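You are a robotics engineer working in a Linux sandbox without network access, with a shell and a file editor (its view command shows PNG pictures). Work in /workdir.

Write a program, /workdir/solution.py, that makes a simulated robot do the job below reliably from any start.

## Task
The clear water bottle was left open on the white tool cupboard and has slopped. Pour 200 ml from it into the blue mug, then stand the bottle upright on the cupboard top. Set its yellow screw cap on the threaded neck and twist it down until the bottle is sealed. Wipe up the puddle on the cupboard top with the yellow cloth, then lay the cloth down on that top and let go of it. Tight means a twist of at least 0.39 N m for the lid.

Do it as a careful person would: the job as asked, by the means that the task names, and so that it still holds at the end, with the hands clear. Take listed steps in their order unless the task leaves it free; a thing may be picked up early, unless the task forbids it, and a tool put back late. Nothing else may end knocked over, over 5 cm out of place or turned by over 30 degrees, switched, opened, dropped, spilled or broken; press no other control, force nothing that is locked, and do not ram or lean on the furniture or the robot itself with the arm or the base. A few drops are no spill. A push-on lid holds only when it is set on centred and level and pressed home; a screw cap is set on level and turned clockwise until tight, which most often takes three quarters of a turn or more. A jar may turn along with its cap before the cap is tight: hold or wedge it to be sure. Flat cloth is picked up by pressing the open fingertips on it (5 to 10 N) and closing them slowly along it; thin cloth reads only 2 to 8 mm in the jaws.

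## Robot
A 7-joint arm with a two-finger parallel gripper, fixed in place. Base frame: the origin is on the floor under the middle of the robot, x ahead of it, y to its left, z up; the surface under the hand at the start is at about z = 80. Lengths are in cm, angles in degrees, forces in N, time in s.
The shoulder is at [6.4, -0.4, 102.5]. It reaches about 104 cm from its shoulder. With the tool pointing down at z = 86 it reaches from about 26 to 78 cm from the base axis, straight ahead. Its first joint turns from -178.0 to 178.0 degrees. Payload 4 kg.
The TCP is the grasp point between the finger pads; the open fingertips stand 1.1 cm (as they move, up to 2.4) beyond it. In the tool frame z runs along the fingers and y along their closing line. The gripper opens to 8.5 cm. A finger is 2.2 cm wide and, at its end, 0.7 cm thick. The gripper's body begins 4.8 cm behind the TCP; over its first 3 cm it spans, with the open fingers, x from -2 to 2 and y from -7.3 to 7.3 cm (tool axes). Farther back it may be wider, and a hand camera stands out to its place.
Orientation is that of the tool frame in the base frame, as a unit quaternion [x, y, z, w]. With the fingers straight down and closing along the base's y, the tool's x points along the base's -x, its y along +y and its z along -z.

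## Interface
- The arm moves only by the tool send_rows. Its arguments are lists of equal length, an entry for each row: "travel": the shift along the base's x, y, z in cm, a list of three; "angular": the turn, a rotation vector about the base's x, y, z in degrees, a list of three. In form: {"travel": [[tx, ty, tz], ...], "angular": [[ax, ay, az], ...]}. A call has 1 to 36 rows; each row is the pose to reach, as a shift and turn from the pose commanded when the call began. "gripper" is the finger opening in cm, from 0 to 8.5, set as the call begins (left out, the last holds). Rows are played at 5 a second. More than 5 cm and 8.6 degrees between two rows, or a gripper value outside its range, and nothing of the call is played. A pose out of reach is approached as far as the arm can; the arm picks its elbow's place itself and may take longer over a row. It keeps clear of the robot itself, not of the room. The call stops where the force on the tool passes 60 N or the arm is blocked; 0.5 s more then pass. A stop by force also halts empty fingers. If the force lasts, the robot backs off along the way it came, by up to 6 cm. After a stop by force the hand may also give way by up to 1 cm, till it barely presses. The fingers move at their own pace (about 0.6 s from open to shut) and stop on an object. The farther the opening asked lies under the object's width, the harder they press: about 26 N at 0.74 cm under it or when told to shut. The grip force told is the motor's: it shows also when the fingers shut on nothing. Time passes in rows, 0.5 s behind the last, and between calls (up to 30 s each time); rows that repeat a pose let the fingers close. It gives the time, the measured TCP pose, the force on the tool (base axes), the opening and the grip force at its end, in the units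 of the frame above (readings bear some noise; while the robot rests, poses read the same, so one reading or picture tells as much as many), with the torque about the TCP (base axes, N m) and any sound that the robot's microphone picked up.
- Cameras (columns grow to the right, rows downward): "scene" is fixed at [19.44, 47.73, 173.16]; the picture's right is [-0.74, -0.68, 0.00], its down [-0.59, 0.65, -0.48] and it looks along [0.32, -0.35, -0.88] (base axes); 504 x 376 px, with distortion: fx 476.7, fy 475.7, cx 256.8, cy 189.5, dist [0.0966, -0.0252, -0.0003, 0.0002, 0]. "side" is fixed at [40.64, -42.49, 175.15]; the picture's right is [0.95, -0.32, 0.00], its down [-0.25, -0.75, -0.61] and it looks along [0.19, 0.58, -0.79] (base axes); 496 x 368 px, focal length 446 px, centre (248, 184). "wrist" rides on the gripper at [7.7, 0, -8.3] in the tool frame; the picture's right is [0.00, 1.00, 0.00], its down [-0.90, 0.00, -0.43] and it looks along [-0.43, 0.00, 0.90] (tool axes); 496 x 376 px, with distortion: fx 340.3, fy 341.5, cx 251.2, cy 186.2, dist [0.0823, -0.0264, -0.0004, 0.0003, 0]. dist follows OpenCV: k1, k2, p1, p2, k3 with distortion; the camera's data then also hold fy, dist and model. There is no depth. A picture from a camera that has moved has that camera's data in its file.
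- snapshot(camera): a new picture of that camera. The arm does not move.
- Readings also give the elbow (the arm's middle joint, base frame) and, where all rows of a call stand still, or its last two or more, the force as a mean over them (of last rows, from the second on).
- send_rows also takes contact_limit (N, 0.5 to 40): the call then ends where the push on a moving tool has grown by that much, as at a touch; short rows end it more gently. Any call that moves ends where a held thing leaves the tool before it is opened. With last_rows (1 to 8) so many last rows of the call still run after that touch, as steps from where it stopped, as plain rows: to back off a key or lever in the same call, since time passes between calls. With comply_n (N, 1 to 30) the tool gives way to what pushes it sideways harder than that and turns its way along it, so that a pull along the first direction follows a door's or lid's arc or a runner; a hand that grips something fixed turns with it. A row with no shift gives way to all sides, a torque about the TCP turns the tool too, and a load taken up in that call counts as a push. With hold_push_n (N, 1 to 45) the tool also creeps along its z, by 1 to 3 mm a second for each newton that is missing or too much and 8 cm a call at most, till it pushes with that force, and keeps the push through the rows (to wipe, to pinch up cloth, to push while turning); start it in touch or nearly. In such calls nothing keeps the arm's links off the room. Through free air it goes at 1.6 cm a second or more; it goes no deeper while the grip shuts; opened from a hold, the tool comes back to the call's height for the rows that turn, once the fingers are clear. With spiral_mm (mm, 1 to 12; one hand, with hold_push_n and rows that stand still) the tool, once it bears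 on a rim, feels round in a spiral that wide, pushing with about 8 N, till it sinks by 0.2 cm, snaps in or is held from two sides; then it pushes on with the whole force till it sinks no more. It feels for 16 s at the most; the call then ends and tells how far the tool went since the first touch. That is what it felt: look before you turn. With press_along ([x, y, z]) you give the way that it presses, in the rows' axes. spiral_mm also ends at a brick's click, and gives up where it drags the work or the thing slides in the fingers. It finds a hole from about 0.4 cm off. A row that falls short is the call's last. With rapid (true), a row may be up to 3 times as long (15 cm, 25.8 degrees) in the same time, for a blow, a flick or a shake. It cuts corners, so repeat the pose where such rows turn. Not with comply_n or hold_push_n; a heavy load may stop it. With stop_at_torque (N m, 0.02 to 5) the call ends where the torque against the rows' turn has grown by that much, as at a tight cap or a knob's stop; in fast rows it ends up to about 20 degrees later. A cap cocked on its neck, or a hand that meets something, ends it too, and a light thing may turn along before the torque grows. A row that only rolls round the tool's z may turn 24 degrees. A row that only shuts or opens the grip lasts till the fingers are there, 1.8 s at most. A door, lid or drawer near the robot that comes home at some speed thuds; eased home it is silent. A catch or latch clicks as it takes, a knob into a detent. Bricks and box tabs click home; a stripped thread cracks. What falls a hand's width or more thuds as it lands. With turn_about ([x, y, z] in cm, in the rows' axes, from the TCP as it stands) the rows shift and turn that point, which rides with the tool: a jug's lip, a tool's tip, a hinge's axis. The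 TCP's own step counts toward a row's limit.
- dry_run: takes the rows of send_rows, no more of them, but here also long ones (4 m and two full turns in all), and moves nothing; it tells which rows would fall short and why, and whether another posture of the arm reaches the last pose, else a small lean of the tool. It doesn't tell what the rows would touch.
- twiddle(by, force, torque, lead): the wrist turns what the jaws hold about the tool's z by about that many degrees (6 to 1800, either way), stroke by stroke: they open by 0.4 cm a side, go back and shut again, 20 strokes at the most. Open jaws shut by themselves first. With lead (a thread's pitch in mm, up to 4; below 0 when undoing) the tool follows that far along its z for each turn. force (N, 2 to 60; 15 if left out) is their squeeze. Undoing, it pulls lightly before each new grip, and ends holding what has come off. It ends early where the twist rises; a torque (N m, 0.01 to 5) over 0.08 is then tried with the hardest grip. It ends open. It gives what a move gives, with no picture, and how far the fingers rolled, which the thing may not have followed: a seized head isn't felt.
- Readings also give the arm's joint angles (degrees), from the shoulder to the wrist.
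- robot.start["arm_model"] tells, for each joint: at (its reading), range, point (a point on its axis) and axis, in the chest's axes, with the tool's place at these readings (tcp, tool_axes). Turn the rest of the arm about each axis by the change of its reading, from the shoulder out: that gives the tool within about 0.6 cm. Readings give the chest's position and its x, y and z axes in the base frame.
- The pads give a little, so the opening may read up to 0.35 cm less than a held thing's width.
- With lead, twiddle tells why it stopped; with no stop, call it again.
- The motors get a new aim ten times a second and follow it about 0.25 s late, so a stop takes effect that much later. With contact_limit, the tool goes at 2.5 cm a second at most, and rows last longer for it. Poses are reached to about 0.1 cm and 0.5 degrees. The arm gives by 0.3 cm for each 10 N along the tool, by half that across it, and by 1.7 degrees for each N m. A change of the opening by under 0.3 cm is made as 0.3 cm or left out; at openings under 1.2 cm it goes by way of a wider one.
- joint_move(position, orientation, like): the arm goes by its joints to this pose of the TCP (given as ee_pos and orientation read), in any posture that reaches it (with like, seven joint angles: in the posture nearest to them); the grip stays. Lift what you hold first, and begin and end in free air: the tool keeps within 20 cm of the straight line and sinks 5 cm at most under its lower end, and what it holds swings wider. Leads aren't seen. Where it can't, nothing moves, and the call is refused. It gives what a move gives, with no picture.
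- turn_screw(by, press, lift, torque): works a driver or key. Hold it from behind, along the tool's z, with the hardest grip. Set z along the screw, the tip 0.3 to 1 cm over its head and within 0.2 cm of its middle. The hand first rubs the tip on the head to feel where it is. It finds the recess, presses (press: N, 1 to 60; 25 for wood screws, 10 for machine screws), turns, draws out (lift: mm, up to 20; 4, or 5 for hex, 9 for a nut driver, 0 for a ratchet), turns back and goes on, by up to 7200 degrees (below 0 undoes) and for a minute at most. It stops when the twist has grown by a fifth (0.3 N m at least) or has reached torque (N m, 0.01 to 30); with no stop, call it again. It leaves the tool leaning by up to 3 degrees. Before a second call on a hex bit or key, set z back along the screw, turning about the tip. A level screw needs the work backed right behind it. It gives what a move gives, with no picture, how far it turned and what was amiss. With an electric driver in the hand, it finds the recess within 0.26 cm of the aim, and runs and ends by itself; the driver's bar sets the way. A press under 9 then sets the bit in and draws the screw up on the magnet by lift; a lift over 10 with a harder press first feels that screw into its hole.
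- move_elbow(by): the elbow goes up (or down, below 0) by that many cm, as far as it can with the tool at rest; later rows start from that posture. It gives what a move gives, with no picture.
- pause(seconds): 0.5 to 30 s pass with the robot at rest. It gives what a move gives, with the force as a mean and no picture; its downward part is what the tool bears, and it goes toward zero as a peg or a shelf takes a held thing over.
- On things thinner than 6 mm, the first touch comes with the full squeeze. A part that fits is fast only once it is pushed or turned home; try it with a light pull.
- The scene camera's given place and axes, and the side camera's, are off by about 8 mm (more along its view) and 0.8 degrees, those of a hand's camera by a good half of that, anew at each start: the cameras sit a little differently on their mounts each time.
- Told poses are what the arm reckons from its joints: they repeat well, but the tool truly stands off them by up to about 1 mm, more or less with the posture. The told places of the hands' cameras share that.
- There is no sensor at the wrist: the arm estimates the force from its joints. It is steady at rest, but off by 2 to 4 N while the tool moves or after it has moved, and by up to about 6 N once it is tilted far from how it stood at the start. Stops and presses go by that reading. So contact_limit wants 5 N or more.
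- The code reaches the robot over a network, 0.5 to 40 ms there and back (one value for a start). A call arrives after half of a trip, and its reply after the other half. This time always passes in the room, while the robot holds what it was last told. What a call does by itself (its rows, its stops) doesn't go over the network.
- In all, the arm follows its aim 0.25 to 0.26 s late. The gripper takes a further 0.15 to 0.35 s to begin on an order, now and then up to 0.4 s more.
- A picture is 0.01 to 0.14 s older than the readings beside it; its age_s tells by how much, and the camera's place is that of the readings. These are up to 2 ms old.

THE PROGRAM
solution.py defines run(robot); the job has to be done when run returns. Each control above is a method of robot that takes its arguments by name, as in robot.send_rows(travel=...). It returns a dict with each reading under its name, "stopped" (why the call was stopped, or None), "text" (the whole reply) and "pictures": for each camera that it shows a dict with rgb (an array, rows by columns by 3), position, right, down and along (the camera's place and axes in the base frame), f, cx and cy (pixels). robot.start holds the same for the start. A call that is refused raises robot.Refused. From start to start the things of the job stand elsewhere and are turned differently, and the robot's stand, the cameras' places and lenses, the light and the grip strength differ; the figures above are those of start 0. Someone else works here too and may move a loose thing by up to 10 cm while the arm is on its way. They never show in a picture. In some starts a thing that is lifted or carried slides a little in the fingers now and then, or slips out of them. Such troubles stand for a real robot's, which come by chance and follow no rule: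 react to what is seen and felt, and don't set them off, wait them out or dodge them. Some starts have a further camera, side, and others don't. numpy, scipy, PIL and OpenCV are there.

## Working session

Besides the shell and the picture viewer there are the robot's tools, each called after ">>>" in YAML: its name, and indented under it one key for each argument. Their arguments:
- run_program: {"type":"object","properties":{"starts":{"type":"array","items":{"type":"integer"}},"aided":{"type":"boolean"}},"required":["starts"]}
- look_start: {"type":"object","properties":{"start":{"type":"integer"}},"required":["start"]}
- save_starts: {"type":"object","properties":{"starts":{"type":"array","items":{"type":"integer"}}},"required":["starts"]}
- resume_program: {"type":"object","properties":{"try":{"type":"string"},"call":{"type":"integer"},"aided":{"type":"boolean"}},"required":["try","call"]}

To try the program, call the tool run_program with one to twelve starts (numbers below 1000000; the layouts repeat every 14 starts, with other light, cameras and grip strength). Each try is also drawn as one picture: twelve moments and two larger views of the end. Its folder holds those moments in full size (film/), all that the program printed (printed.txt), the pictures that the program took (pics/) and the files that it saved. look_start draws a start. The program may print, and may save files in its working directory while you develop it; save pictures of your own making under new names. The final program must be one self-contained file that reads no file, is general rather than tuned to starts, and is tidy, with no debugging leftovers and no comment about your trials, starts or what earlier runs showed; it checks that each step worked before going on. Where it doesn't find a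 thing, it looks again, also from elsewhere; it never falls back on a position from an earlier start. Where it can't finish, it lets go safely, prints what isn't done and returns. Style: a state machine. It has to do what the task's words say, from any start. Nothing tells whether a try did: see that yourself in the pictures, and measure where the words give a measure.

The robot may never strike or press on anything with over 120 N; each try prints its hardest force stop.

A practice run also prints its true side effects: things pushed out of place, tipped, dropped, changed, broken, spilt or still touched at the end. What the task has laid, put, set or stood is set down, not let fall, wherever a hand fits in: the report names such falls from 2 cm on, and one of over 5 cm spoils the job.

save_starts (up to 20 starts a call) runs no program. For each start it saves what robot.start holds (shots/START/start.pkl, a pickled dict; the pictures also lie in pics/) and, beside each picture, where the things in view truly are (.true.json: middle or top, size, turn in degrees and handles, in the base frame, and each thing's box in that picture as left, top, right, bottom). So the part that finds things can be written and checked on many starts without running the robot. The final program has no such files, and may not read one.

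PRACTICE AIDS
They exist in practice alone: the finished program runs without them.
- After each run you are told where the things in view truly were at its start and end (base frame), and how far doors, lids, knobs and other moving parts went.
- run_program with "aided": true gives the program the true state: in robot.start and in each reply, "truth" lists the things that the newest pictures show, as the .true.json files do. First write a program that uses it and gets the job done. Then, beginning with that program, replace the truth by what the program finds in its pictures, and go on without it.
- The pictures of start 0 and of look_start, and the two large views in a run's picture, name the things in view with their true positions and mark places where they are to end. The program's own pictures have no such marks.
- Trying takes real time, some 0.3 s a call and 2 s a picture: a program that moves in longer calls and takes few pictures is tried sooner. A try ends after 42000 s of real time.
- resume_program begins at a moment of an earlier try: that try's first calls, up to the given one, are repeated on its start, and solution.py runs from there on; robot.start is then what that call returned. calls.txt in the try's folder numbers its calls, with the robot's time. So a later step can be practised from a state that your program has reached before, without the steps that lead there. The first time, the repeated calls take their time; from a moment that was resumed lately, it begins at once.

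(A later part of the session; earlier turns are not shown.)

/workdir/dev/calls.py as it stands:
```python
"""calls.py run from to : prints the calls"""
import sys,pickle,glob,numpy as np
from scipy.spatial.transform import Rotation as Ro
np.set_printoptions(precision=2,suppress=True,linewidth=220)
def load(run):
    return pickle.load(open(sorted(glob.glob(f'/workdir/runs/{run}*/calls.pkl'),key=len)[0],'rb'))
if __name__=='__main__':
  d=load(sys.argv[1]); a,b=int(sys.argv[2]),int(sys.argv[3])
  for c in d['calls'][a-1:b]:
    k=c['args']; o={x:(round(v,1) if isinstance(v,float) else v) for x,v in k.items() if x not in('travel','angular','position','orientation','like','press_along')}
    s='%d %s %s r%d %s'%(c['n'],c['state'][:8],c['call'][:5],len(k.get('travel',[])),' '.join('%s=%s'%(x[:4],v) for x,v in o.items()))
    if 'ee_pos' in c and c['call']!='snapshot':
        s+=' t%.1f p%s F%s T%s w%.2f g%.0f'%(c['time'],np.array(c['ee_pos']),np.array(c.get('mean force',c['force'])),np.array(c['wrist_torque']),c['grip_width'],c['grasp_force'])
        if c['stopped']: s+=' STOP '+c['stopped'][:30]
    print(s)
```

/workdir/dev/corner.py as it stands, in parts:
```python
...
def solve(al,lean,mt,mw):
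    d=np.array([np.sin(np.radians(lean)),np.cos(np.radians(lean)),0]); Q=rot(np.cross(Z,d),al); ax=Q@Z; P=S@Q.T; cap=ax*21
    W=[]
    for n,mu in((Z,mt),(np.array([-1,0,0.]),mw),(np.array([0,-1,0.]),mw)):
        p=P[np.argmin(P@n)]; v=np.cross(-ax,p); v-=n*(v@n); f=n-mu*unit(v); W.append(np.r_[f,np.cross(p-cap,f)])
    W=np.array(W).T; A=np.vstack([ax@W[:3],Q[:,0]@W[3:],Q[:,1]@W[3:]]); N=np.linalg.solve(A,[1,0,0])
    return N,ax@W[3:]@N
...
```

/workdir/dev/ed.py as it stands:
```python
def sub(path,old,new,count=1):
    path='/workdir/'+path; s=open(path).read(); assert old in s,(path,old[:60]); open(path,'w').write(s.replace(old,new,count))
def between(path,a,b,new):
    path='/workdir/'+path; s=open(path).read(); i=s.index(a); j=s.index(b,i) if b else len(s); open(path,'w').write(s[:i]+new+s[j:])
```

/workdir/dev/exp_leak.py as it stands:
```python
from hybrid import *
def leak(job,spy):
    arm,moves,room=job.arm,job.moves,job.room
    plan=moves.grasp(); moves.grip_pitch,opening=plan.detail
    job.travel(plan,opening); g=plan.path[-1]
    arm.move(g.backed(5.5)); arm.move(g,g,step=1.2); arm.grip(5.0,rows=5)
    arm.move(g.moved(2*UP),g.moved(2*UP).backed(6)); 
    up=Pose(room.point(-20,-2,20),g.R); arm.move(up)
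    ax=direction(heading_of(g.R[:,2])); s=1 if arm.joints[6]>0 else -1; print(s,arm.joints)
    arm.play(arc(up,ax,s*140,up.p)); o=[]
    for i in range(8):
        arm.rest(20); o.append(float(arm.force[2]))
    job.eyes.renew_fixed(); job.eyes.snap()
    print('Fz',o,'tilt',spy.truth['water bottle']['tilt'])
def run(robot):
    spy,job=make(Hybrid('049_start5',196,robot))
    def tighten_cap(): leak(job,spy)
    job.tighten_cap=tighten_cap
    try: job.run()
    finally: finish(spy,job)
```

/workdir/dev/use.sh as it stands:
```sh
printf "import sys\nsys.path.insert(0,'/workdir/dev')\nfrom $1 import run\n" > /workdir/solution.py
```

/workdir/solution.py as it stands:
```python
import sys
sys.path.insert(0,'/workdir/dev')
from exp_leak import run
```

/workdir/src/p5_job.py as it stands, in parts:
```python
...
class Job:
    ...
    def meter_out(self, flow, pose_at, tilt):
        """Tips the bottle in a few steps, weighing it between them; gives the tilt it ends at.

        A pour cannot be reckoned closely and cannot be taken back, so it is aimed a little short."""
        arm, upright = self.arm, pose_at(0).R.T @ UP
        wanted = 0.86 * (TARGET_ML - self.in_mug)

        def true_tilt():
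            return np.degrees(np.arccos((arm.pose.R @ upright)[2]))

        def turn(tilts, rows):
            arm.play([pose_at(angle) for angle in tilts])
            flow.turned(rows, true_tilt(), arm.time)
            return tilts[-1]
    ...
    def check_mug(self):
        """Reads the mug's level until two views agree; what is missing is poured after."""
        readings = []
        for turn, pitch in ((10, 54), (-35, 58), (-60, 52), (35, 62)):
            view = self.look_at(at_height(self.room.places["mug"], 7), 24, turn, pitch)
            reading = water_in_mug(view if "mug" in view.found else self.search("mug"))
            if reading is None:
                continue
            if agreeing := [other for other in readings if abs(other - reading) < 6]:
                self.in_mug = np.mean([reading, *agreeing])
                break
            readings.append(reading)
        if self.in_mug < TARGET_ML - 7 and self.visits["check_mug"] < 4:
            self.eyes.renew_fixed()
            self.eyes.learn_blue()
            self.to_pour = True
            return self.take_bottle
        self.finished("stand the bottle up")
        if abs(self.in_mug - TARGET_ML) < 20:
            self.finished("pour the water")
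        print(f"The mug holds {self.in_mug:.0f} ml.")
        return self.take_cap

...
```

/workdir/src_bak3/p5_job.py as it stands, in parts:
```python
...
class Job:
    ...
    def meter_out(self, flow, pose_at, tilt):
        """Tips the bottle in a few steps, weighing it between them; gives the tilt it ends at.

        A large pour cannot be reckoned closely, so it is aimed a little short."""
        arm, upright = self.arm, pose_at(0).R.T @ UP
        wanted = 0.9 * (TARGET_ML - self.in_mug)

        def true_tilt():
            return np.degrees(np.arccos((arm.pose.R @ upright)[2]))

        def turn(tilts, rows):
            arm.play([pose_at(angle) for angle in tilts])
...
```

```bash
cd /workdir; for r in 012 013 014 015 016 018 020 021 023; do echo "== $r"; cut -c1-210 runs/${r}_start0/printed.txt | head -32; done | cut -c1-200 | head -190
```

```text
== 012
   unload 103.02 5.29
   unload 103.02 2.07
over z 105.25 F [ 0.7   0.91 -0.43] Tz -0.08 w 1.37 q7 132.1 | lid -110.0 [100.4, 101.7] bottle 66.0 [58.6, 30.1, 90.6] 0 rel 242.0  
STOPPED stopped in row 13: the force on the tool changed by as much as was asked; the commanded pose now lies on the row's line, as far along as the tool got
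touch z 104.11 F [ 0.3 -0.1  0.2] Tz -0.02 w 1.37 q7 131.3 | lid -110.0 [100.4, 101.7] bottle 66.0 [58.6, 30.1, 90.6] 0 rel 242.0 stopped in row 13: the force on the tool changed by as much  
push 20 z 104.07 F [-0.47 -1.57 17.68] Tz -0.04 w 1.39 q7 130.9 | lid -110.0 [100.4, 101.7] bottle 66.0 [58.6, 30.1, 90.6] 0 rel 242.0  
   turn z 104.05 F [-1.95  0.96 20.68] Tz 0.12 w 1.39 q7 125.5 | lid -116.0 [100.4, 101.7] bottle 64.0 [58.5, 30.2, 90.6] 0 rel 246.0  
   turn z 104.06 F [-0.01 -0.36 21.37] Tz 0.25 w 1.39 q7 120.0 | lid -122.0 [100.4, 101.7] bottle 58.0 [58.6, 30.3, 90.6] 0 rel 246.0  
   turn z 104.06 F [ 0.68  0.51 19.52] Tz 0.19 w 1.39 q7 114.6 | lid -128.0 [100.4, 101.7] bottle 53.0 [58.6, 30.2, 90.6] 0 rel 247.0  
   turn z 104.07 F [-0.97 -1.58 21.62] Tz 0.23 w 1.37 q7 108.6 | lid -134.0 [100.4, 101.7] bottle 47.0 [58.6, 30.2, 90.6] 0 rel 247.0  
push 35 z 104.05 F [-1.62 -3.82 33.39] Tz 0.15 w 1.49 q7 108.4 | lid -134.0 [100.4, 101.7] bottle 46.0 [58.6, 30.2, 90.7] 0 rel 246.0  
   turn z 104.04 F [-2.23 -1.   35.51] Tz 0.29 w 1.49 q7 103.2 | lid -139.0 [100.4, 101.7] bottle 43.0 [58.6, 30.3, 90.6] 0 rel 248.0  
   turn z 104.04 F [-2.21 -0.78 33.16] Tz 0.11 w 1.32 q7 97.3 | lid -145.0 [100.4, 101.7] bottle 39.0 [58.6, 30.4, 90.6] 0 rel 250.0  
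   turn z 104.06 F [ 2.34 -0.78 35.99] Tz 0.28 w 1.15 q7 91.9 | lid -150.0 [100.4, 101.7] bottle 34.0 [58.7, 30.4, 90.6] 0 rel 250.0  
   turn z 104.06 F [-0.13  0.6  33.95] Tz 0.27 w 1.13 q7 86.5 | lid -156.0 [100.4, 101.7] bottle 28.0 [58.7, 30.4, 90.6] 0 rel 250.0  
push 45 z 104.05 F [-1.02  0.24 44.02] Tz 0.3 w 1.13 q7 86.1 | lid -156.0 [100.4, 101.7] bottle 28.0 [58.7, 30.4, 90.6] 0 rel 250.0  
   turn z 104.04 F [-0.32  0.65 45.67] Tz 0.33 w 1.08 q7 80.8 | lid -162.0 [100.4, 101.7] bottle 25.0 [58.7, 30.4, 90.6] 0 rel 253.0  
   turn z 104.04 F [ 0.29 -0.06 45.46] Tz 0.3 w 1.08 q7 75.1 | lid -167.0 [100.4, 101.7] bottle 19.0 [58.8, 30.5, 90.6] 0 rel 252.0  
   turn z 104.04 F [ 1.7   0.92 42.86] Tz 0.27 w 1.15 q7 69.5 | lid -173.0 [100.4, 101.7] bottle 13.0 [58.8, 30.4, 90.6] 0 rel 252.0  
   turn z 104.03 F [ 0.69 -1.61 44.84] Tz 0.29 w 1.15 q7 63.9 | lid -179.0 [100.4, 101.7] bottle 8.0 [58.9, 30.4, 90.6] 0 rel 253.0  
more z 104.02 F [-1.02 -2.72 50.96] Tz 0.27 w 1.2 q7 63.8 | lid -179.0 [100.4, 101.7] bottle 8.0 [58.9, 30.4, 90.6] 0 rel 253.0  
more z 104.01 F [-1.59 -3.04 53.63] Tz 0.21 w 1.2 q7 63.6 | lid -179.0 [100.3, 101.7] bottle 8.0 [58.9, 30.4, 90.6] 0 rel 253.0  
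more z 104.01 F [-1.78 -3.16 54.88] Tz 0.18 w 1.25 q7 63.6 | lid -179.0 [100.3, 101.7] bottle 8.0 [58.9, 30.4, 90.6] 0 rel 253.0  
   turn z 104.12 F [-2.   -1.51 51.78] Tz 0.05 w 0.43 q7 57.9 | lid 175.0 [100.4, 101.7] bottle 3.0 [59.0, 30.5, 90.7] 1 rel 254.0 stopped in row 5: the arm was blocked; the commanded pose is 
   turn z 104.19 F [ 1.1 -0.5 -0.2] Tz 0.04 w 1.37 q7 57.3 | lid 175.0 [100.4, 101.7] bottle 3.0 [58.8, 30.5, 90.7] 0 rel 254.0 stopped in row 1: the held thing left the tool; the commande 
   turn z 104.2 F [ 0.98 -0.2  -1.07] Tz -0.01 w 1.37 q7 51.6 | lid 175.0 [100.4, 101.7] bottle 3.0 [58.9, 30.5, 90.6] 0 rel 254.0  
   turn z 104.19 F [0.26 1.88 0.03] Tz -0.03 w 1.37 q7 46.0 | lid 175.0 [100.4, 101.7] bottle 3.0 [58.9, 30.5, 90.6] 0 rel 254.0  
== 013
   unload 103.02 5.29
   unload 103.02 2.07
lifted z 104.89 F [ 0.2 -0.6 -2.9] Tz -0.02 w 3.17 q7 70.1 | lid -110.0 [102.3, 103.6] bottle 67.0 [58.5, 30.1, 92.5] 0 rel 243.0  
over z 105.03 F [ 2.6 -0.3 -2.8] Tz 0.01 w 3.17 q7 98.6 | lid -75.0 [102.4, 103.7] bottle 101.0 [47.2, 23.0, 92.7] 0 rel 242.0  
STOPPED stopped in row 15: the force on the tool changed by as much as was asked; the commanded pose now lies on the row's line, as far along as the tool got
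touch z 103.4 F [ 3.3 -1.3 -1.4] Tz 0.12 w 3.17 q7 98.1 | lid -75.0 [100.8, 102.1] bottle 101.0 [47.1, 23.0, 91.0] 0 rel 242.0 stopped in row 15: the force on the tool changed by as much  
push 12 z 103.31 F [ 0.44 -0.34  9.74] Tz 0.11 w 3.17 q7 97.9 | lid -75.0 [100.6, 102.0] bottle 101.0 [47.1, 23.1, 90.9] 0 rel 242.0  
   turn z 103.3 F [1.41 1.27 9.52] Tz 0.13 w 3.17 q7 94.7 | lid -79.0 [100.6, 102.0] bottle 98.0 [47.1, 23.0, 90.9] 0 rel 243.0  
   turn z 103.29 F [-1.15  0.01  9.79] Tz 0.13 w 3.17 q7 90.9 | lid -83.0 [100.6, 101.9] bottle 93.0 [47.2, 23.1, 90.9] 0 rel 242.0  
   turn z 103.3 F [-0.3   1.03  6.66] Tz 0.07 w 3.17 q7 87.7 | lid -87.0 [100.6, 102.0] bottle 89.0 [47.2, 23.1, 90.9] 0 rel 242.0  
   turn z 103.28 F [1.02 0.43 6.59] Tz 0.04 w 3.17 q7 84.0 | lid -91.0 [100.6, 101.9] bottle 86.0 [47.2, 23.1, 90.9] 0 rel 243.0  
   turn z 103.28 F [1.73 0.   8.06] Tz -0.02 w 3.17 q7 80.3 | lid -95.0 [100.6, 101.9] bottle 81.0 [47.2, 23.1, 90.9] 0 rel 242.0  
push 20 z 103.22 F [ 0.32 -0.29 16.6 ] Tz 0.14 w 3.17 q7 80.2 | lid -95.0 [100.6, 101.9] bottle 82.0 [47.3, 23.1, 90.9] 0 rel 243.0  
   turn z 103.24 F [ 2.32 -0.89 19.02] Tz 0.08 w 3.17 q7 76.8 | lid -99.0 [100.6, 101.9] bottle 78.0 [47.3, 23.2, 90.9] 0 rel 243.0  
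   turn z 103.25 F [ 1.53  0.26 20.11] Tz 0.07 w 3.17 q7 73.5 | lid -103.0 [100.6, 101.9] bottle 74.0 [47.3, 23.2, 90.9] 0 rel 243.0  
   turn z 103.24 F [-0.22  0.61 18.49] Tz 0.09 w 3.17 q7 69.6 | lid -107.0 [100.6, 101.9] bottle 70.0 [47.3, 23.2, 90.9] 0 rel 243.0  
   turn z 103.24 F [-0.39  1.07 19.65] Tz 0.12 w 3.17 q7 66.5 | lid -111.0 [100.6, 101.9] bottle 66.0 [47.3, 23.2, 90.9] 0 rel 243.0  
   turn z 103.23 F [-0.92  0.37 19.71] Tz 0.17 w 3.17 q7 62.4 | lid -115.0 [100.6, 101.9] bottle 62.0 [47.3, 23.2, 90.9] 0 rel 243.0  
push 27 z 103.2 F [-0.89  0.89 24.58] Tz 0.09 w 3.17 q7 62.4 | lid -115.0 [100.6, 101.9] bottle 63.0 [47.4, 23.2, 90.9] 0 rel 244.0  
   turn z 103.2 F [-0.48  1.29 24.66] Tz 0.12 w 3.17 q7 59.3 | lid -119.0 [100.6, 101.9] bottle 59.0 [47.4, 23.2, 90.9] 0 rel 244.0  
   turn z 103.23 F [ 0.81  1.37 23.04] Tz 0.13 w 3.17 q7 55.6 | lid -123.0 [100.6, 101.9] bottle 55.0 [47.4, 23.2, 90.9] 0 rel 244.0  
   turn z 103.2 F [ 0.66  1.06 25.06] Tz 0.1 w 3.17 q7 52.0 | lid -127.0 [100.6, 101.9] bottle 51.0 [47.4, 23.2, 90.9] 0 rel 244.0  
   turn z 103.21 F [ 1.17  1.15 22.76] Tz 0.09 w 3.17 q7 48.4 | lid -131.0 [100.6, 101.9] bottle 47.0 [47.4, 23.2, 90.9] 0 rel 244.0  
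   turn z 103.2 F [ 0.34 -1.15 24.47] Tz 0.1 w 3.17 q7 44.7 | lid -135.0 [100.6, 101.9] bottle 43.0 [47.4, 23.2, 90.9] 0 rel 244.0  
   unload 103.27 3.9
   unload 103.3 1.74
lifted z 105.11 F [ 0.1  1.4 -3. ] Tz -0.08 w 3.17 q7 45.2 | lid -135.0 [102.5, 103.8] bottle 43.0 [47.1, 23.0, 92.8] 0 rel 244.0  
     microfibre cloth {'centre': [42.5, 23.0, 80.3], 'corners': [[42.4, 7.2, 80.3], [58.9, 22.7, 80.5], [43.4, 38.9, 80.3], [27.0, 23.4, 80.4]], 'top_z': 80.5, 'own_corners': [[58.9, 22.7, 80.5], [43.
== 014
   unload 103.02 5.29
   unload 103.02 2.07
over z 105.31 F [-0.46  0.03 -1.9 ] Tz -0.1 w 0.0 q7 151.3 | lid -110.0 [100.4, 101.7] bottle 66.0 [58.6, 30.1, 90.6] 0 rel 242.0  
air t 122.2 z 105.28 F [ 2.4 -0.3 -1.5] Tz -0.04 w 0.0 q7 148.5 
air t 123.2 z 105.27 F [-0.4 -1.2 -2.9] Tz -0.1 w 0.0 q7 145.5 
air t 124.1 z 105.28 F [1.2 0.7 0.1] Tz -0.05 w 0.0 q7 142.8 
air t 125.0 z 105.27 F [0.1 1.4 0.3] Tz 0.02 w 0.0 q7 140.0 
air t 126.0 z 105.26 F [1.4 0.5 1.5] Tz 0.02 w 0.0 q7 137.1 
air t 126.9 z 105.26 F [-0.4 -0.1 -0.4] Tz 0.07 w 0.0 q7 134.2 
STOPPED stopped in row 13: the force on the tool changed by as much as was asked; the commanded pose now lies on the row's line, as far along as the tool got
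touch z 104.1 F [0.4 1.7 1.1] Tz 0.13 w 0.0 q7 133.6 | lid -110.0 [100.4, 101.7] bottle 66.0 [58.6, 30.1, 90.7] 0 rel 242.0 stopped in row 13: the force on the tool changed by as much  
push z 104.02 F [-1.87 -3.54 38.59] Tz 0.13 w 0.0 q7 132.7 | lid -110.0 [100.4, 101.7] bottle 66.0 [58.6, 30.1, 90.7] 0 rel 242.0  
turn t 137.0 z 104.0 F [-3.5  0.7 44.7] Tz 0.22 w 0.0 q7 118.1 
  rest t 138.1 z 104.0 F [-3.23  0.08 45.59] Tz 0.14 w 0.0 q7 118.0 
  rest t 139.1 z 104.0 F [-3.24  0.16 45.58] Tz 0.1 w 0.0 q7 117.9 
  rest t 140.1 z 104.0 F [-3.24  0.23 45.6 ] Tz 0.06 w 0.0 q7 117.9 
  rest t 141.2 z 104.0 F [-3.25  0.29 45.56] Tz 0.05 w 0.0 q7 117.9 
 z 104.0 F [-3.25  0.29 45.56] Tz 0.05 w 0.0 q7 117.9 | lid -126.0 [100.4, 101.7] bottle 57.0 [58.4, 30.4, 90.7] 0 rel 249.0  
back t 142.0 z 104.0 F [-4.   0.6 46. ] Tz -0.23 w 0.0 q7 118.5 
thr 0.25 t 143.1 z 104.09 F [-0.5  0.1  5.3] Tz -0.05 w 0.0 q7 117.6 stopped in row 4: the torque grew by the amount asked; the commanded p
      z 104.09 F [-0.59  0.21  5.24] Tz -0.02 w 0.0 q7 117.6 | lid -126.0 [100.4, 101.7] bottle 57.0 [58.5, 30.5, 90.7] 0 rel 249.0  
back t 144.9 z 104.09 F [-0.2 -0.3  1.9] Tz -0.02 w 0.0 q7 118.8 
thr 0.30 t 147.5 z 104.09 F [0.4 1.8 2.7] Tz 0.03 w 0.0 q7 109.6 
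      z 104.09 F [0.44 1.78 2.64] Tz 0.03 w 0.0 q7 109.5 | lid -131.0 [100.4, 101.7] bottle 53.0 [58.5, 30.6, 90.7] 0 rel 250.0  
back t 149.3 z 104.09 F [-0.1  1.1  2.7] Tz -0.05 w 0.0 q7 110.7 
thr 0.35 t 151.8 z 104.09 F [ 0.  -0.4  5.3] Tz -0.02 w 0.0 q7 101.0 
      z 104.09 F [ 0.02 -0.37  5.2 ] Tz -0.02 w 0.0 q7 100.9 | lid -132.0 [100.4, 101.7] bottle 51.0 [58.5, 30.7, 90.7] 0 rel 249.0  
back t 153.7 z 104.09 F [-1.2 -0.3  4.4] Tz -0.03 w 0.0 q7 101.8 
thr 0.40 t 156.3 z 104.09 F [ 0.2 -0.8  3.8] Tz -0.08 w 0.0 q7 92.8 
      z 104.09 F [ 0.54 -0.4   3.71] Tz -0.07 w 0.0 q7 92.8 | lid -136.0 [100.4, 101.7] bottle 47.0 [58.6, 30.8, 90.7] 0 rel 249.0  
back t 158.1 z 104.08 F [-1.  -1.8  3.9] Tz -0.12 w 0.0 q7 93.7 
thr 0.45 t 161.1 z 104.08 F [-1.1 -0.4  2.9] Tz 0.04 w 0.0 q7 84.4 
== 015
 t 41.3 p [57.28 37.01 91.52] F [ 4.6 -0.6 -3.8] T [ 0.53 -0.14  0.59] w 5.81 13.4 q [ 22.   52.7  -7.  127.2  17.7 -78.    5.4] None 
free p [-16.04   9.98  11.44] F(uvz) [ 2.83  2.12 -2.2 ] T [0.06 0.26 0.46] w 5.81 
STOPPED stopped in row 10: the force on the tool changed by as much as was asked; the commanded pose now lies on the row's line, as far along as the tool got
top touch p [-16.     9.99   9.58] F(uvz) [-0.64  3.18  1.1 ] T [-0.07  0.18  0.02] w 5.81 stopped in row 10: the force on the tool changed b
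top p [-14.61  10.17   9.55] F(uvz) [-3.61  1.34  9.2 ] T [0.11 0.3  0.13] w 5.81 
top p [-15.58  10.15   9.55] F(uvz) [ 6.43  2.47 10.2 ] T [0.58 0.11 0.4 ] w 5.83 
top p [-14.6  10.2   9.5] F(uvz) [-6.08  3.11 10.1 ] T [ 0.28  0.33 -0.15] w 5.81 
top p [-15.59  10.09   9.49] F(uvz) [ 7.78  0.14 12.3 ] T [0.26 0.21 0.56] w 5.81 
     water bottle {'centre': [61.0, 29.3, 90.7], 'yaw': 68.0, 'tilt': 1, 'foot_top_z': [80.0, 101.4]}
off p [-16.02  10.03  10.01] F(uvz) [ 1.13  2.4  -5.2 ] T [0.6  0.19 0.14] w 5.76 
STOPPED stopped in row 15: the force on the tool changed by as much as was asked; the commanded pose now lies on the row's line, as far along as the tool got
wall touch p [-16.02  18.08  11.88] F(uvz) [ 1.2   1.63 -5.1 ] T [0.45 0.11 0.24] w 5.81 stopped in row 15: the force on the tool changed b
wall p [-14.46  19.2   11.83] F(uvz) [-1.41 -6.08 -3.9 ] T [0.22 0.26 0.3 ] w 5.71 
wall p [-14.86  19.38  11.79] F(uvz) [10.32 -9.48 -2.4 ] T [0.36 0.25 0.29] w 5.93 
wall p [-14.52  19.31  11.8 ] F(uvz) [ -4.88 -14.35   0.  ] T [0.08 0.18 0.14] w 5.76 
wall p [-14.88  19.38  11.78] F(uvz) [  9.62 -10.89  -1.5 ] T [0.25 0.24 0.35] w 5.88 
     water bottle {'centre': [67.2, 34.4, 92.8], 'yaw': 60.0, 'tilt': 0, 'foot_top_z': [82.1, 103.4]}
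off p [-15.97  18.56  11.97] F(uvz) [ 1.84  2.4  -2.5 ] T [0.12 0.25 0.34] w 5.69 
 t 84.6 p [62.62 24.49 97.99] F [-0.4  0.5 -2.4] T [-0.05  0.09  0.21] w 5.69 11.4 q [ 47.2  50.7  -8.7  95.7 -85.8 -83.2  34.8] None 
STOPPED stopped in row 16: the force on the tool changed by as much as was asked; the commanded pose now lies on the row's line, as far along as the tool got
cabinet touch p [-8.    7.97 17.95] F(uvz) [-2.33 -0.35 -4.  ] T [-0.04 -0.16  0.14] w 5.69 stopped in row 16: the force on the tool changed b
cabinet p [-7.93  9.66 18.  ] F(uvz) [-12.52  -5.73  -4.7 ] T [ 0.06 -0.3  -0.37] w 5.71 
cabinet p [-7.77  8.44 18.02] F(uvz) [-8.2   7.64 -3.2 ] T [-0.08  0.16 -0.13] w 5.93 
cabinet p [-7.93  9.66 17.98] F(uvz) [-10.54  -6.72  -2.4 ] T [ 0.04 -0.19 -0.28] w 5.71 
cabinet p [-7.73  8.38 17.97] F(uvz) [-9.83  6.15 -3.6 ] T [-0.11 -0.11 -0.11] w 5.95 
     water bottle {'centre': [64.3, 22.9, 99.0], 'yaw': -17.0, 'tilt': 0, 'foot_top_z': [88.4, 109.7]}
off p [-8.39  8.07 18.  ] F(uvz) [ 0.92  0.07 -2.3 ] T [-0.02  0.16  0.25] w 5.64 
== 016
j t 126.0 p [ 54.94  30.14 105.79] F [1.6 0.8 0. ] T [0.11 0.22 0.14] w 4.56 0.0 q [ 47.9  17.7  -0.1 100.7  53.4  41.1 -83.2] None 
grip p [-17.49   9.51  21.53] F [-0.87  1.15 -0.09] Tz 0.07 w 3.07 25.8 | lid [-17.89   9.12  21.  ] bottle 66.0 [-17.89   9.12  10.7 ] 0 rel 242.0  
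STOPPED stopped in row 8: the force on the tool changed by as much as was asked; the commanded pose now lies on the row's line, as far along as the tool got
down p [-8.22  8.51 21.69] F [-0.85  1.41 -3.3 ] Tz 0.11 w 3.07 25.3 | lid [-8.7   8.13 21.2 ] bottle 67.0 [-8.77  8.2  10.8 ] 1 rel 243.0 stopped in row 8: the force on the tool changed by as much a 
tilted p [-9.72  5.88 21.84] F [ 1.7   1.98 -1.7 ] Tz 0.07 w 3.07 26.0 | lid [-10.11   5.44  21.3 ] bottle 67.0 [-9.48  6.79 11.  ] 8 rel 242.0  
push p [-9.49  6.05 21.72] F [-1.2   0.83 16.12] Tz -0.17 w 3.07 25.7 | lid [-9.9   5.66 21.1 ] bottle 67.0 [-9.33  6.93 10.9 ] 8 rel 242.0  
  twist [0.16 0.11 0.09 0.08] p [-9.26  6.   21.69] F [ 0.01 -1.16 16.98] Tz 0.02 w 3.07 26.1 | lid [-9.69  5.73 21.1 ] bottle 56.0 [-9.12  6.86 10.9 ] 7 rel 244.0  
  twist [0.13 0.07 0.06 0.03] p [-9.21  5.85 21.65] F [-0.36 -0.7  18.97] Tz -0.03 w 3.12 25.8 | lid [-9.69  5.73 21.1 ] bottle 45.0 [-8.91  6.79 10.8 ] 7 rel 244.0  
  twist [0.12 0.08 0.04 0.02] p [-9.13  5.79 21.62] F [ 1.24 -0.2  21.09] Tz 0.0 w 3.12 25.9 | lid [-9.62  5.8  21.1 ] bottle 36.0 [-8.91  6.79 10.9 ] 7 rel 247.0  
upright p [-7.81  8.2  21.46] F [-0.14 -1.13  4.9 ] Tz 0.15 w 3.12 25.2 | lid [-8.34  8.06 21.1 ] bottle 36.0 [-8.27  7.99 10.7 ] 1 rel 247.0  
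STOPPED stopped in row 6: the force on the tool changed by as much as was asked; the commanded pose now lies on the row's line, as far along as the tool got
down p [-8.22  8.45 21.88] F [-0.28 -0.28 -1.5 ] Tz 0.2 w 3.12 25.7 | lid [-8.63  8.06 21.5 ] bottle 72.0 [-8.49  7.92 11.1 ] 1 rel 248.0 stopped in row 6: the force on the tool changed by as much a 
tilted p [-14.21   3.58  21.54] F [-1.7  -0.14 -3.5 ] Tz 0.04 w 3.12 25.7 | lid [-14.42   3.25  20.9 ] bottle 72.0 [-11.6    5.37  11.2 ] 20 rel 247.0  
push p [-13.71   3.95  21.09] F [-2.54 -2.03 14.27] Tz -0.05 w 3.12 26.2 | lid [-13.93   3.61  20.4 ] bottle 72.0 [-10.96   5.87  10.8 ] 21 rel 247.0  
  twist [0.14 0.11 0.07 0.05] p [-13.6    3.94  21.08] F [-4.96 -1.51 18.43] Tz 0.0 w 3.12 26.2 | lid [-13.93   3.75  20.4 ] bottle 63.0 [-11.03   5.94  10.8 ] 21 rel 249.0  
  twist [0.09 0.08 0.05 0.05] p [-13.48   3.8   21.03] F [-3.01 -0.13 16.53] Tz 0.08 w 3.12 25.6 | lid [-13.86   3.68  20.4 ] bottle 51.0 [-10.96   6.01  10.8 ] 21 rel 249.0  
  twist [0.21 0.17 0.15 0.12] p [-13.46   3.75  21.01] F [-4.36 -1.93 18.45] Tz 0.17 w 3.12 25.9 | lid [-13.93   3.75  20.4 ] bottle 41.0 [-11.03   6.08  10.8 ] 21 rel 250.0  
upright p [-7.79  8.27 21.44] F [-1.48  1.77  5.9 ] Tz -0.05 w 3.12 26.0 | lid [-8.34  8.2  21.  ] bottle 39.0 [-8.27  8.13 10.7 ] 0 rel 250.0  
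== 018
j t 125.9 p [ 54.89  29.79 105.81] F [2.  0.9 0. ] T [0.12 0.33 0.15] w 4.56 0.0 q [ 44.9  15.8  -1.  103.2  52.5  36.1 -77.6] None 
STOPPED stopped in row 4: the force on the tool changed by as much as was asked; the commanded pose now lies on the row's line, as far along as the tool got
down F [-0.8  0.7 -3.7] Tz 0.13 w 3.12 | lid -110.0 [-8.63  8.06] bot 67.0 [-8.7   8.13] 1 rel 243.0 stopped in row 4: the force on the tool changed by as much a 
over F [-2.4  1.9 -0.5] Tz -0.34 w 2.33 | lid -110.0 [-8.77  8.34] bot 67.0 [-8.77  8.34] 0 rel 243.0  
base F [-0.1  1.6 -2.3] Tz -0.01 w 2.33 | lid -110.0 [-8.77  8.34] bot 67.0 [-8.77  8.34] 0 rel 243.0  
STOPPED stopped in row 7: the force on the tool changed by as much as was asked; the commanded pose now lies on the row's line, as far along as the tool got
touch 0.00 F [-0.1  1.6 -0.6] Tz -0.04 w 2.33 | lid -109.0 [-8.77  8.34] bot 67.0 [-8.77  8.34] 0 rel 242.0 stopped in row 7: the force on the tool changed by as much a 
push F [ 0.3 -2.6 37.7] Tz -0.06 w 2.23 | lid -110.0 [-8.7   8.98] bot 67.0 [-8.77  8.63] 2 rel 243.0  
 twist F [ 0.9 -3.3 45.1] Tz 0.25 w 2.23 | lid -117.0 [-8.84  8.98] bot 62.0 [-8.84  8.7 ] 2 rel 245.0  
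 twist F [ 0.5 -4.3 47.3] Tz 0.28 w 2.23 | lid -124.0 [-8.91  9.05] bot 55.0 [-9.05  8.77] 2 rel 245.0  
 twist F [-3.4 -2.8 45.1] Tz 0.13 w 2.23 | lid -132.0 [-8.98  9.12] bot 48.0 [-9.12  8.98] 2 rel 246.0  
 twist F [-3.  -0.8 46.1] Tz 0.24 w 2.23 | lid -139.0 [-8.84  9.26] bot 41.0 [-9.12  9.12] 2 rel 246.0  
 twist F [-3.9  0.1 45.6] Tz 0.25 w 2.23 | lid -146.0 [-8.63  9.33] bot 34.0 [-9.05  9.33] 2 rel 246.0  
 twist F [-4.   1.4 45.1] Tz 0.22 w 2.23 | lid -154.0 [-8.41  9.4 ] bot 26.0 [-8.91  9.48] 3 rel 246.0  
 twist F [-3.1  0.6 47.7] Tz 0.38 w 2.23 | lid -161.0 [-8.13  9.4 ] bot 19.0 [-8.7   9.69] 3 rel 246.0  
[np.float64(0.38), np.float64(0.36), np.float64(0.34), np.float64(0.31), np.float64(0.28), np.float64(0.28)]
off F [-1.6  0.8 -3. ] Tz 0.07 w 2.35 | lid -162.0 [-9.19  9.9 ] bot 18.0 [-9.19  9.9 ] 0 rel 246.0  
== 020
grip F [ 0.8  0.1 -0.4] Tt -0.05 w 3.17 | cap in tool [-0.   0.1  1.9] bot [-18.    9.2  10.7] 0 rel 242.0  
STOPPED stopped in row 33: the force on the tool changed by as much as was asked; the commanded pose now lies on the row's line, as far along as the tool got
push F [-6.7 -8.5 12.6] Tt 0.07 w 3.17 | cap in tool [0.1 0.  1.9] bot [-12.5  14.4  10.1] 37 rel 243.0  
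1.2 T 0.20 N 16.2 w 3.17
2.8 T 0.25 N 18.2 w 3.17 lid -2 bot 0 [ 0.  -0.   1.9]
4.4 T 0.28 N 18.3 w 3.17
5.8 T 0.29 N 19.0 w 3.17 lid -5 bot -1 [ 0.  -0.   1.8]
7.4 T 0.33 N 17.5 w 3.17
8.9 T 0.31 N 17.1 w 3.17 lid -7 bot -2 [ 0.  -0.   1.8]
10.5 T 0.36 N 18.4 w 3.17
12.4 T 0.34 N 17.5 w 3.17 lid -10 bot -4 [0.1 0.  1.8]
13.8 T 0.43 N 16.9 w 3.17
15.3 T 0.36 N 18.1 w 3.17 lid -13 bot -5 [0.  0.  1.9]
17.2 T 0.35 N 17.9 w 3.17
18.4 T 0.34 N 18.6 w 3.17 lid -16 bot -7 [-0.  -0.   1.9]
20.3 T 0.20 N 17.9 w 3.17
21.8 T 0.19 N 19.0 w 3.17 lid -19 bot -10 [0.  0.  1.8]
23.5 T 0.17 N 18.4 w 3.17
25.4 T 0.12 N 16.2 w 3.17 lid -22 bot -13 [0.  0.  1.9]
26.8 T 0.25 N 19.0 w 3.17
27.8 T 0.30 N 17.9 w 3.17 lid -24 bot -15 [0.  0.  1.9]
29.4 T 0.36 N 17.5 w 3.17
31.1 T 0.32 N 15.8 w 3.17 lid -28 bot -17 [0.  0.  1.9]
32.8 T 0.30 N 18.5 w 3.17
34.4 T 0.31 N 17.2 w 3.17 lid -31 bot -20 [ 0.1 -0.   1.8]
36.2 T 0.35 N 15.8 w 3.17
37.9 T 0.32 N 20.0 w 3.17 lid -34 bot -23 [ 0.1 -0.   1.8]
[0.28 0.25 0.23 0.22 0.21 0.18 0.19 0.16]
upright F [-0.4 -0.4 -2.7] Tt 0.08 w 3.17 | cap in tool [-0.   0.1  1.8] bot [-17.7   8.8  10.9] 3 rel 253.0  
open F [ 0.9  1.4 -2.1] Tt -0.03 w 4.56 | cap in tool [-0.3 -0.9  6. ] bot [-17.4   8.3  10.6] 0 rel 253.0  
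== 021
j t 125.7 p [ 54.9   29.76 105.78] F [1.6 0.8 0. ] T [0.11 0.32 0.13] w 4.56 0.0 q [ 44.7  15.8  -1.1 103.2  52.6  36.  -77.6] None 
STOPPED stopped in row 4: the force on the tool changed by as much as was asked; the commanded pose now lies on the row's line, as far along as the tool got
down F [-2.8 -0.1 -1.5] Tz -0.04 w 3.12 | lid -110.0 [-0.9  0.  -0. ] bot 67.0 [-8.6  8.3] 1 rel 243.0 stopped in row 4: the force on 
```

```bash
cd /workdir; for r in runs/03*; do if grep -q exp_tw $r/solution.py; then echo == $r; cut -c1-140 $r/printed.txt | head -60; fi; done; cut -c1-120 runs/023_start0/printed.txt | head -50; cat dev/exp_cal.py | head -30
```

```text
== runs/033_start0
rel0 -160.4155422511746
start rel 0.6 bot -138.0 P -0.4 T -0.05 w 3.12 cap [-0.    0.07  1.82] adv 0.00
push 20 rel -0.1 bot -139.0 P 17.3 T 0.02 w 3.12 cap [-0.04  0.04  1.86] adv 0.08
   tw rel 8.8 bot -147.0 P 18.5 T 0.44 w 3.17 cap [-0.01 -0.02  1.8 ] adv 0.21
   tw rel 10.0 bot -167.0 P 17.2 T 0.20 w 3.17 cap [ 0.01 -0.03  1.77] adv 0.24
   back rel 10.0 bot -128.0 P 3.1 T -0.06 w 3.17 cap [-0.02  0.03  1.72] adv 0.17
push 23 rel 10.4 bot -128.0 P 20.0 T -0.02 w 3.17 cap [0.03 0.03 1.75] adv 0.21
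   tw rel 12.6 bot -143.0 P 22.0 T 0.42 w 3.17 cap [0.02 0.   1.64] adv 0.30
   tw rel 12.7 bot -161.0 P 21.0 T 0.26 w 3.19 cap [0.1  0.01 1.68] adv 0.34
   back rel 11.9 bot -124.0 P 1.8 T -0.08 w 3.17 cap [ 0.08 -0.03  1.68] adv 0.24
push 26 rel 12.4 bot -124.0 P 22.0 T -0.04 w 3.17 cap [ 0.08 -0.03  1.67] adv 0.36
   tw rel 14.2 bot -138.0 P 26.0 T 0.47 w 3.17 cap [ 0.07 -0.02  1.64] adv 0.38
   tw rel 14.0 bot -147.0 P 23.8 T 0.46 w 3.24 cap [ 0.37 -0.01  1.47] adv 0.66
   back rel 13.8 bot -113.0 P 1.7 T -0.02 w 3.19 cap [0.33 0.05 1.47] adv 0.54
push 29 rel 12.8 bot -114.0 P 24.5 T -0.12 w 3.19 cap [0.28 0.02 1.41] adv 0.71
   tw rel 14.4 bot -115.0 P 24.1 T 0.61 w 3.17 cap [ 0.64 -0.03  1.05] adv 1.18
   tw rel 14.0 bot -117.0 P 25.2 T 0.29 w 3.24 cap [ 1.   -0.03  0.78] adv 1.57
   back rel 12.6 bot -88.0 P 1.9 T -0.20 w 3.17 cap [0.98 0.03 0.66] adv 1.48
push 32 rel 13.3 bot -88.0 P 26.9 T -0.13 w 3.17 cap [ 0.99 -0.01  0.63] adv 1.74
   tw rel 13.3 bot -85.0 P 0.7 T -0.08 w 2.83 cap [ 1.8  -0.02 -0.14] adv 2.76
   tw rel 14.5 bot -83.0 P 4.0 T 0.10 w 2.76 cap [ 2.   -0.04  0.02] adv 3.07
   back rel 13.4 bot -53.0 P -1.6 T -0.02 w 2.69 cap [2.08 0.06 0.08] adv 2.88
Not done: wipe up the puddle, lay the cloth down.
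final rel 13.999999999999972
grip F [ 1.4 -0.1 -0.1] Tt 0.02 w 3.12 | cap in tool [0.  0.  1.7] bot [-18.    9.2  10.7] 0 rel 243.0  
STOPPED stopped in row 33: the force on the tool changed by as much as was asked; the commanded pose now lies on the row
push F [ -8.5 -11.1  16.2] Tt 0.01 w 3.12 | cap in tool [ 0.1 -0.   1.7] bot [-12.6  14.4  10.1] 38 rel 242.0  
4.3 T 0.34 F [ -2.5   1.7 -25.5] w 3.12 padslip -0.2 rel+ 4.8 tilt 37 [0.2 0.  1.7]
9.0 T 0.37 F [ -3.6  -0.1 -21.4] w 3.12 padslip -0.0 rel+ 9.6 tilt 37 [0.1 0.  1.7]
13.9 T 0.44 F [ -3.4   0.6 -24.7] w 3.12 padslip 0.3 rel+ 11.8 tilt 37 [ 0.  -0.   1.6]
19.0 T 0.56 F [ -2.2   0.9 -24.8] w 3.17 padslip 0.9 rel+ 15.2 tilt 37 [ 0.1 -0.   1.6]
24.2 T 0.42 F [ -2.4  -1.4 -25.9] w 3.17 padslip 1.7 rel+ 14.9 tilt 37 [ 0.1 -0.   1.6]
29.5 T 0.31 F [ -4.    0.8 -23.2] w 3.17 padslip 1.7 rel+ 14.5 tilt 37 [0.1 0.  1.6]
34.0 T 0.38 F [ -2.    1.7 -21. ] w 3.19 padslip 2.3 rel+ 15.4 tilt 37 [-0.   0.1  1.5]
39.1 T 0.39 F [ -3.3   3.6 -24.1] w 3.24 padslip 5.4 rel+ 15.3 tilt 37 [-0.   0.   1.4]
44.0 T 0.37 F [ -1.9   3.7 -23.3] w 3.24 padslip 9.4 rel+ 15.2 tilt 36 [-0.  -0.1  1.4]
49.0 T 0.41 F [ -2.4   3.8 -24.3] w 3.24 padslip 14.4 rel+ 15.2 tilt 36 [-0.2 -0.   1.3]
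54.3 T 0.36 F [ -1.4   3.3 -23.2] w 3.24 padslip 19.6 rel+ 15.1 tilt 36 [-0.3 -0.   1.2]
59.2 T 0.28 F [ -0.9   5.5 -21.1] w 3.19 padslip 23.4 rel+ 16.1 tilt 36 [-0.3 -0.   1.2]
63.9 T 0.37 F [ -0.5   4.3 -23.1] w 3.19 padslip 27.3 rel+ 15.9 tilt 36 [-0.4  0.   1.1]
69.1 T 0.39 F [ -0.8   4.4 -19.5] w 3.19 padslip 29.4 rel+ 15.7 tilt 35 [-0.4 -0.   1. ]
upright F [-0.4 -0.7 -1.4] Tt -0.04 w 3.12 | cap in tool [-0.4  0.   1.1] bot [-17.6   8.6  11.5] 3 rel 256.0  
open F [1.1 1.2 0.3] Tt -0.06 w 4.61 | cap in tool [-0.3 -1.   5.7] bot [-17.9   8.   10.6] 0 rel 256.0  
from harness import *
from calls import load
def run(robot):
    spy=Spy(robot); arm=Arm(spy); C=load('039_start3')['calls']
    ax=np.array(C[117]['args']['press_along']); spy.snapshot(camera='wrist')
    on=arm.pose.to_local(spy.truth['lid']['centre'])*[1,0,1]; down=arm.pose.R.T@ax; p0=arm.pose.p
    def T():
        a=[-arm.torque@ax]; arm.rest(); a.append(-arm.torque@ax); return np.mean(a)
    def turn(deg,P): arm.press(P,ax,arc(arm.pose,arm.pose.R@down,deg,arm.pose.to_base(on),1.5))
    print('rel0',rel(spy)-54); P=42
    arm.press(P,ax,rows=15); print('idle %.2f'%T())
    for step in (7,7,7,7,7,7,7,7):
        turn(step,P); a=T(); spy.snapshot(camera='wrist'); r=rel(spy)-54; y=spy.truth['water bottle']['yaw']
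        o=[]
        for i in range(3): turn(-1.2,P); o.append(T())
        print('rel %.1f bot %.0f P %.0f adv %.2f T %.2f then'%(r,y,-arm.force@ax,(arm.pose.p-p0)@ax,a),np.round(o,2),LOG[-1:])
    turn(12,P); a=T(); spy.snapshot(camera='wrist'); r=rel(spy)-54
    arm.grip(4.5); print('open: rel %.1f T %.2f -> %.2f'%(r,a,T()))
```

```bash
cd /workdir; cut -c1-140 runs/040_start3/printed.txt; python3 - <<'E'
import sys; sys.path[:0]=['/workdir/dev','/workdir/src']
from calls import load
import numpy as np
for run in '049_start5 049_start4 049_start20 049_start9'.split():
    cs=[c for c in load(run)['calls'] if c['state']=='twist_in_corner' and c['call']=='send_rows']
    print(run,[ (c['joint angles'][2],c['joint angles'][5]) for c in cs[:20:3]])
E
```

```text
rel0 0.27527414247362003
idle -0.12
rel 6.7 bot 72 P 41 adv 0.12 T 0.26 then [-0.21 -0.47 -0.4 ] []
rel 8.8 bot 71 P 38 adv 0.16 T 0.18 then [-0.14 -0.45 -0.36] []
rel 10.8 bot 71 P 40 adv 0.18 T 0.45 then [-0.11 -0.43 -0.56] []
rel 14.0 bot 71 P 40 adv 0.22 T 0.24 then [-0.15 -0.55 -0.71] []
rel 16.7 bot 71 P 40 adv 0.22 T 0.32 then [-0.1  -0.49 -0.76] []
rel 17.5 bot 69 P 41 adv 0.25 T 0.38 then [-0.08 -0.51 -0.74] []
rel 19.1 bot 67 P 40 adv 0.28 T 0.59 then [-0.01 -0.29 -0.7 ] []
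rel 19.9 bot 65 P 40 adv 0.28 T 0.22 then [-0.13 -0.36 -0.68] []
open: rel 22.0 T 0.32 -> -0.20
049_start5 [(79.6, -9.4), (69.9, -4.4), (66.2, -11.5), (74.2, 7.3), (65.6, -12.6), (73.4, 6.6), (21.1, 66.7)]
049_start4 [(17.2, 38.1), (22.7, 29.0), (21.8, 25.2), (21.9, 32.1), (21.2, 25.2), (21.0, 32.1), (3.7, 77.8)]
049_start20 [(30.6, 20.7), (30.6, 11.5), (23.9, 11.4), (24.6, 16.5), (15.5, 13.6), (16.5, 18.9), (-5.8, 76.5)]
049_start9 [(77.3, -9.5), (46.2, 1.7), (53.5, -7.5), (42.8, 7.7), (50.6, -6.1), (46.8, 0.8), (8.8, 79.5)]
```

```bash
cd /workdir; cat > dev/corner2.py <<'E'
import numpy as np
def c_of(tilt,skew,mu=(0.5,0.55,0.55),prof=((0,2.5),(0.9,3.05))):
    t=np.radians(tilt); h=np.radians(45+skew)
    a=np.array([np.sin(t)*np.cos(h),np.sin(t)*np.sin(h),np.cos(t)])  # foot -> cap; normals: z floor, x, y walls
    ns=[np.array([0,0,1.]),np.array([1.,0,0]),np.array([0,1.,0])]
    cols=[];tor=[]
    for n,m in zip(ns,mu):
        r=-(n-(n@a)*a); r/=np.linalg.norm(r)
        p=min((z*a+R*r for z,R in prof),key=lambda p:p@n)
        v=np.cross(-a,p); v-= (v@n)*n; f=n-m*v/np.linalg.norm(v)
        M=np.cross(p-21*a,f); e1=np.cross(a,[0,0,1.]); e1/=np.linalg.norm(e1); e2=np.cross(a,e1)
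        cols.append([f@a,M@e1,M@e2]); tor.append(M@a)
    N=np.linalg.solve(np.array(cols).T,[1,0,0]); return N@tor,N
for tilt in (20,30,40,50,55,60,70):
    print(tilt,' '.join('%5.2f%s'%(c_of(tilt,s)[0],' ' if c_of(tilt,s)[1].min()>0 else '!') for s in (-40,-30,-20,-10,0,10,20,30,40)),np.round(c_of(tilt,0)[1],2))
E
python3 dev/corner2.py
```

```text
20  1.50!  1.68!  1.85!  2.00   2.12   2.21   2.26   2.29   2.27  [0.91 0.48 0.1 ]
30  1.82!  2.01   2.16   2.27   2.35   2.38   2.38   2.33   2.25  [0.84 0.51 0.27]
40  1.89   2.06   2.20   2.29   2.52   2.36   2.28   2.15   1.99  [0.74 0.53 0.42]
50  2.10   2.26   2.37   2.43   2.29   2.40   2.28   2.09   1.85! [0.65 0.54 0.53]
55  2.19   2.33   2.42   2.47   2.31   2.42   2.28   2.05   1.77! [0.59 0.56 0.59]
60  2.40   2.50   2.57   2.62   2.46   2.59   2.45   2.21   1.87! [0.54 0.57 0.62]
70  2.45   2.43   2.45   2.32   2.38   2.40   2.44   2.17   1.68! [0.38 0.61 0.69]
```

```bash
cd /workdir; python3 - <<'E'
import sys; sys.path.insert(0,'dev')
from ed import *
sub('src/p5_job.py','wanted = 0.86 * (TARGET_ML - self.in_mug)','wanted = np.interp(TARGET_ML - self.in_mug, [0, 30, TARGET_ML], [0, 30, 0.87 * TARGET_ML])')
sub('src/p5_job.py','A pour cannot be reckoned closely and cannot be taken back, so it is aimed a little short.','A large pour cannot be reckoned closely, so it is aimed a little short.')
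sub('src/p5_job.py','self.in_mug < TARGET_ML - 7','self.in_mug < TARGET_ML - 8')
E
sh dev/use.sh stage1
```

```text
(no output)
```

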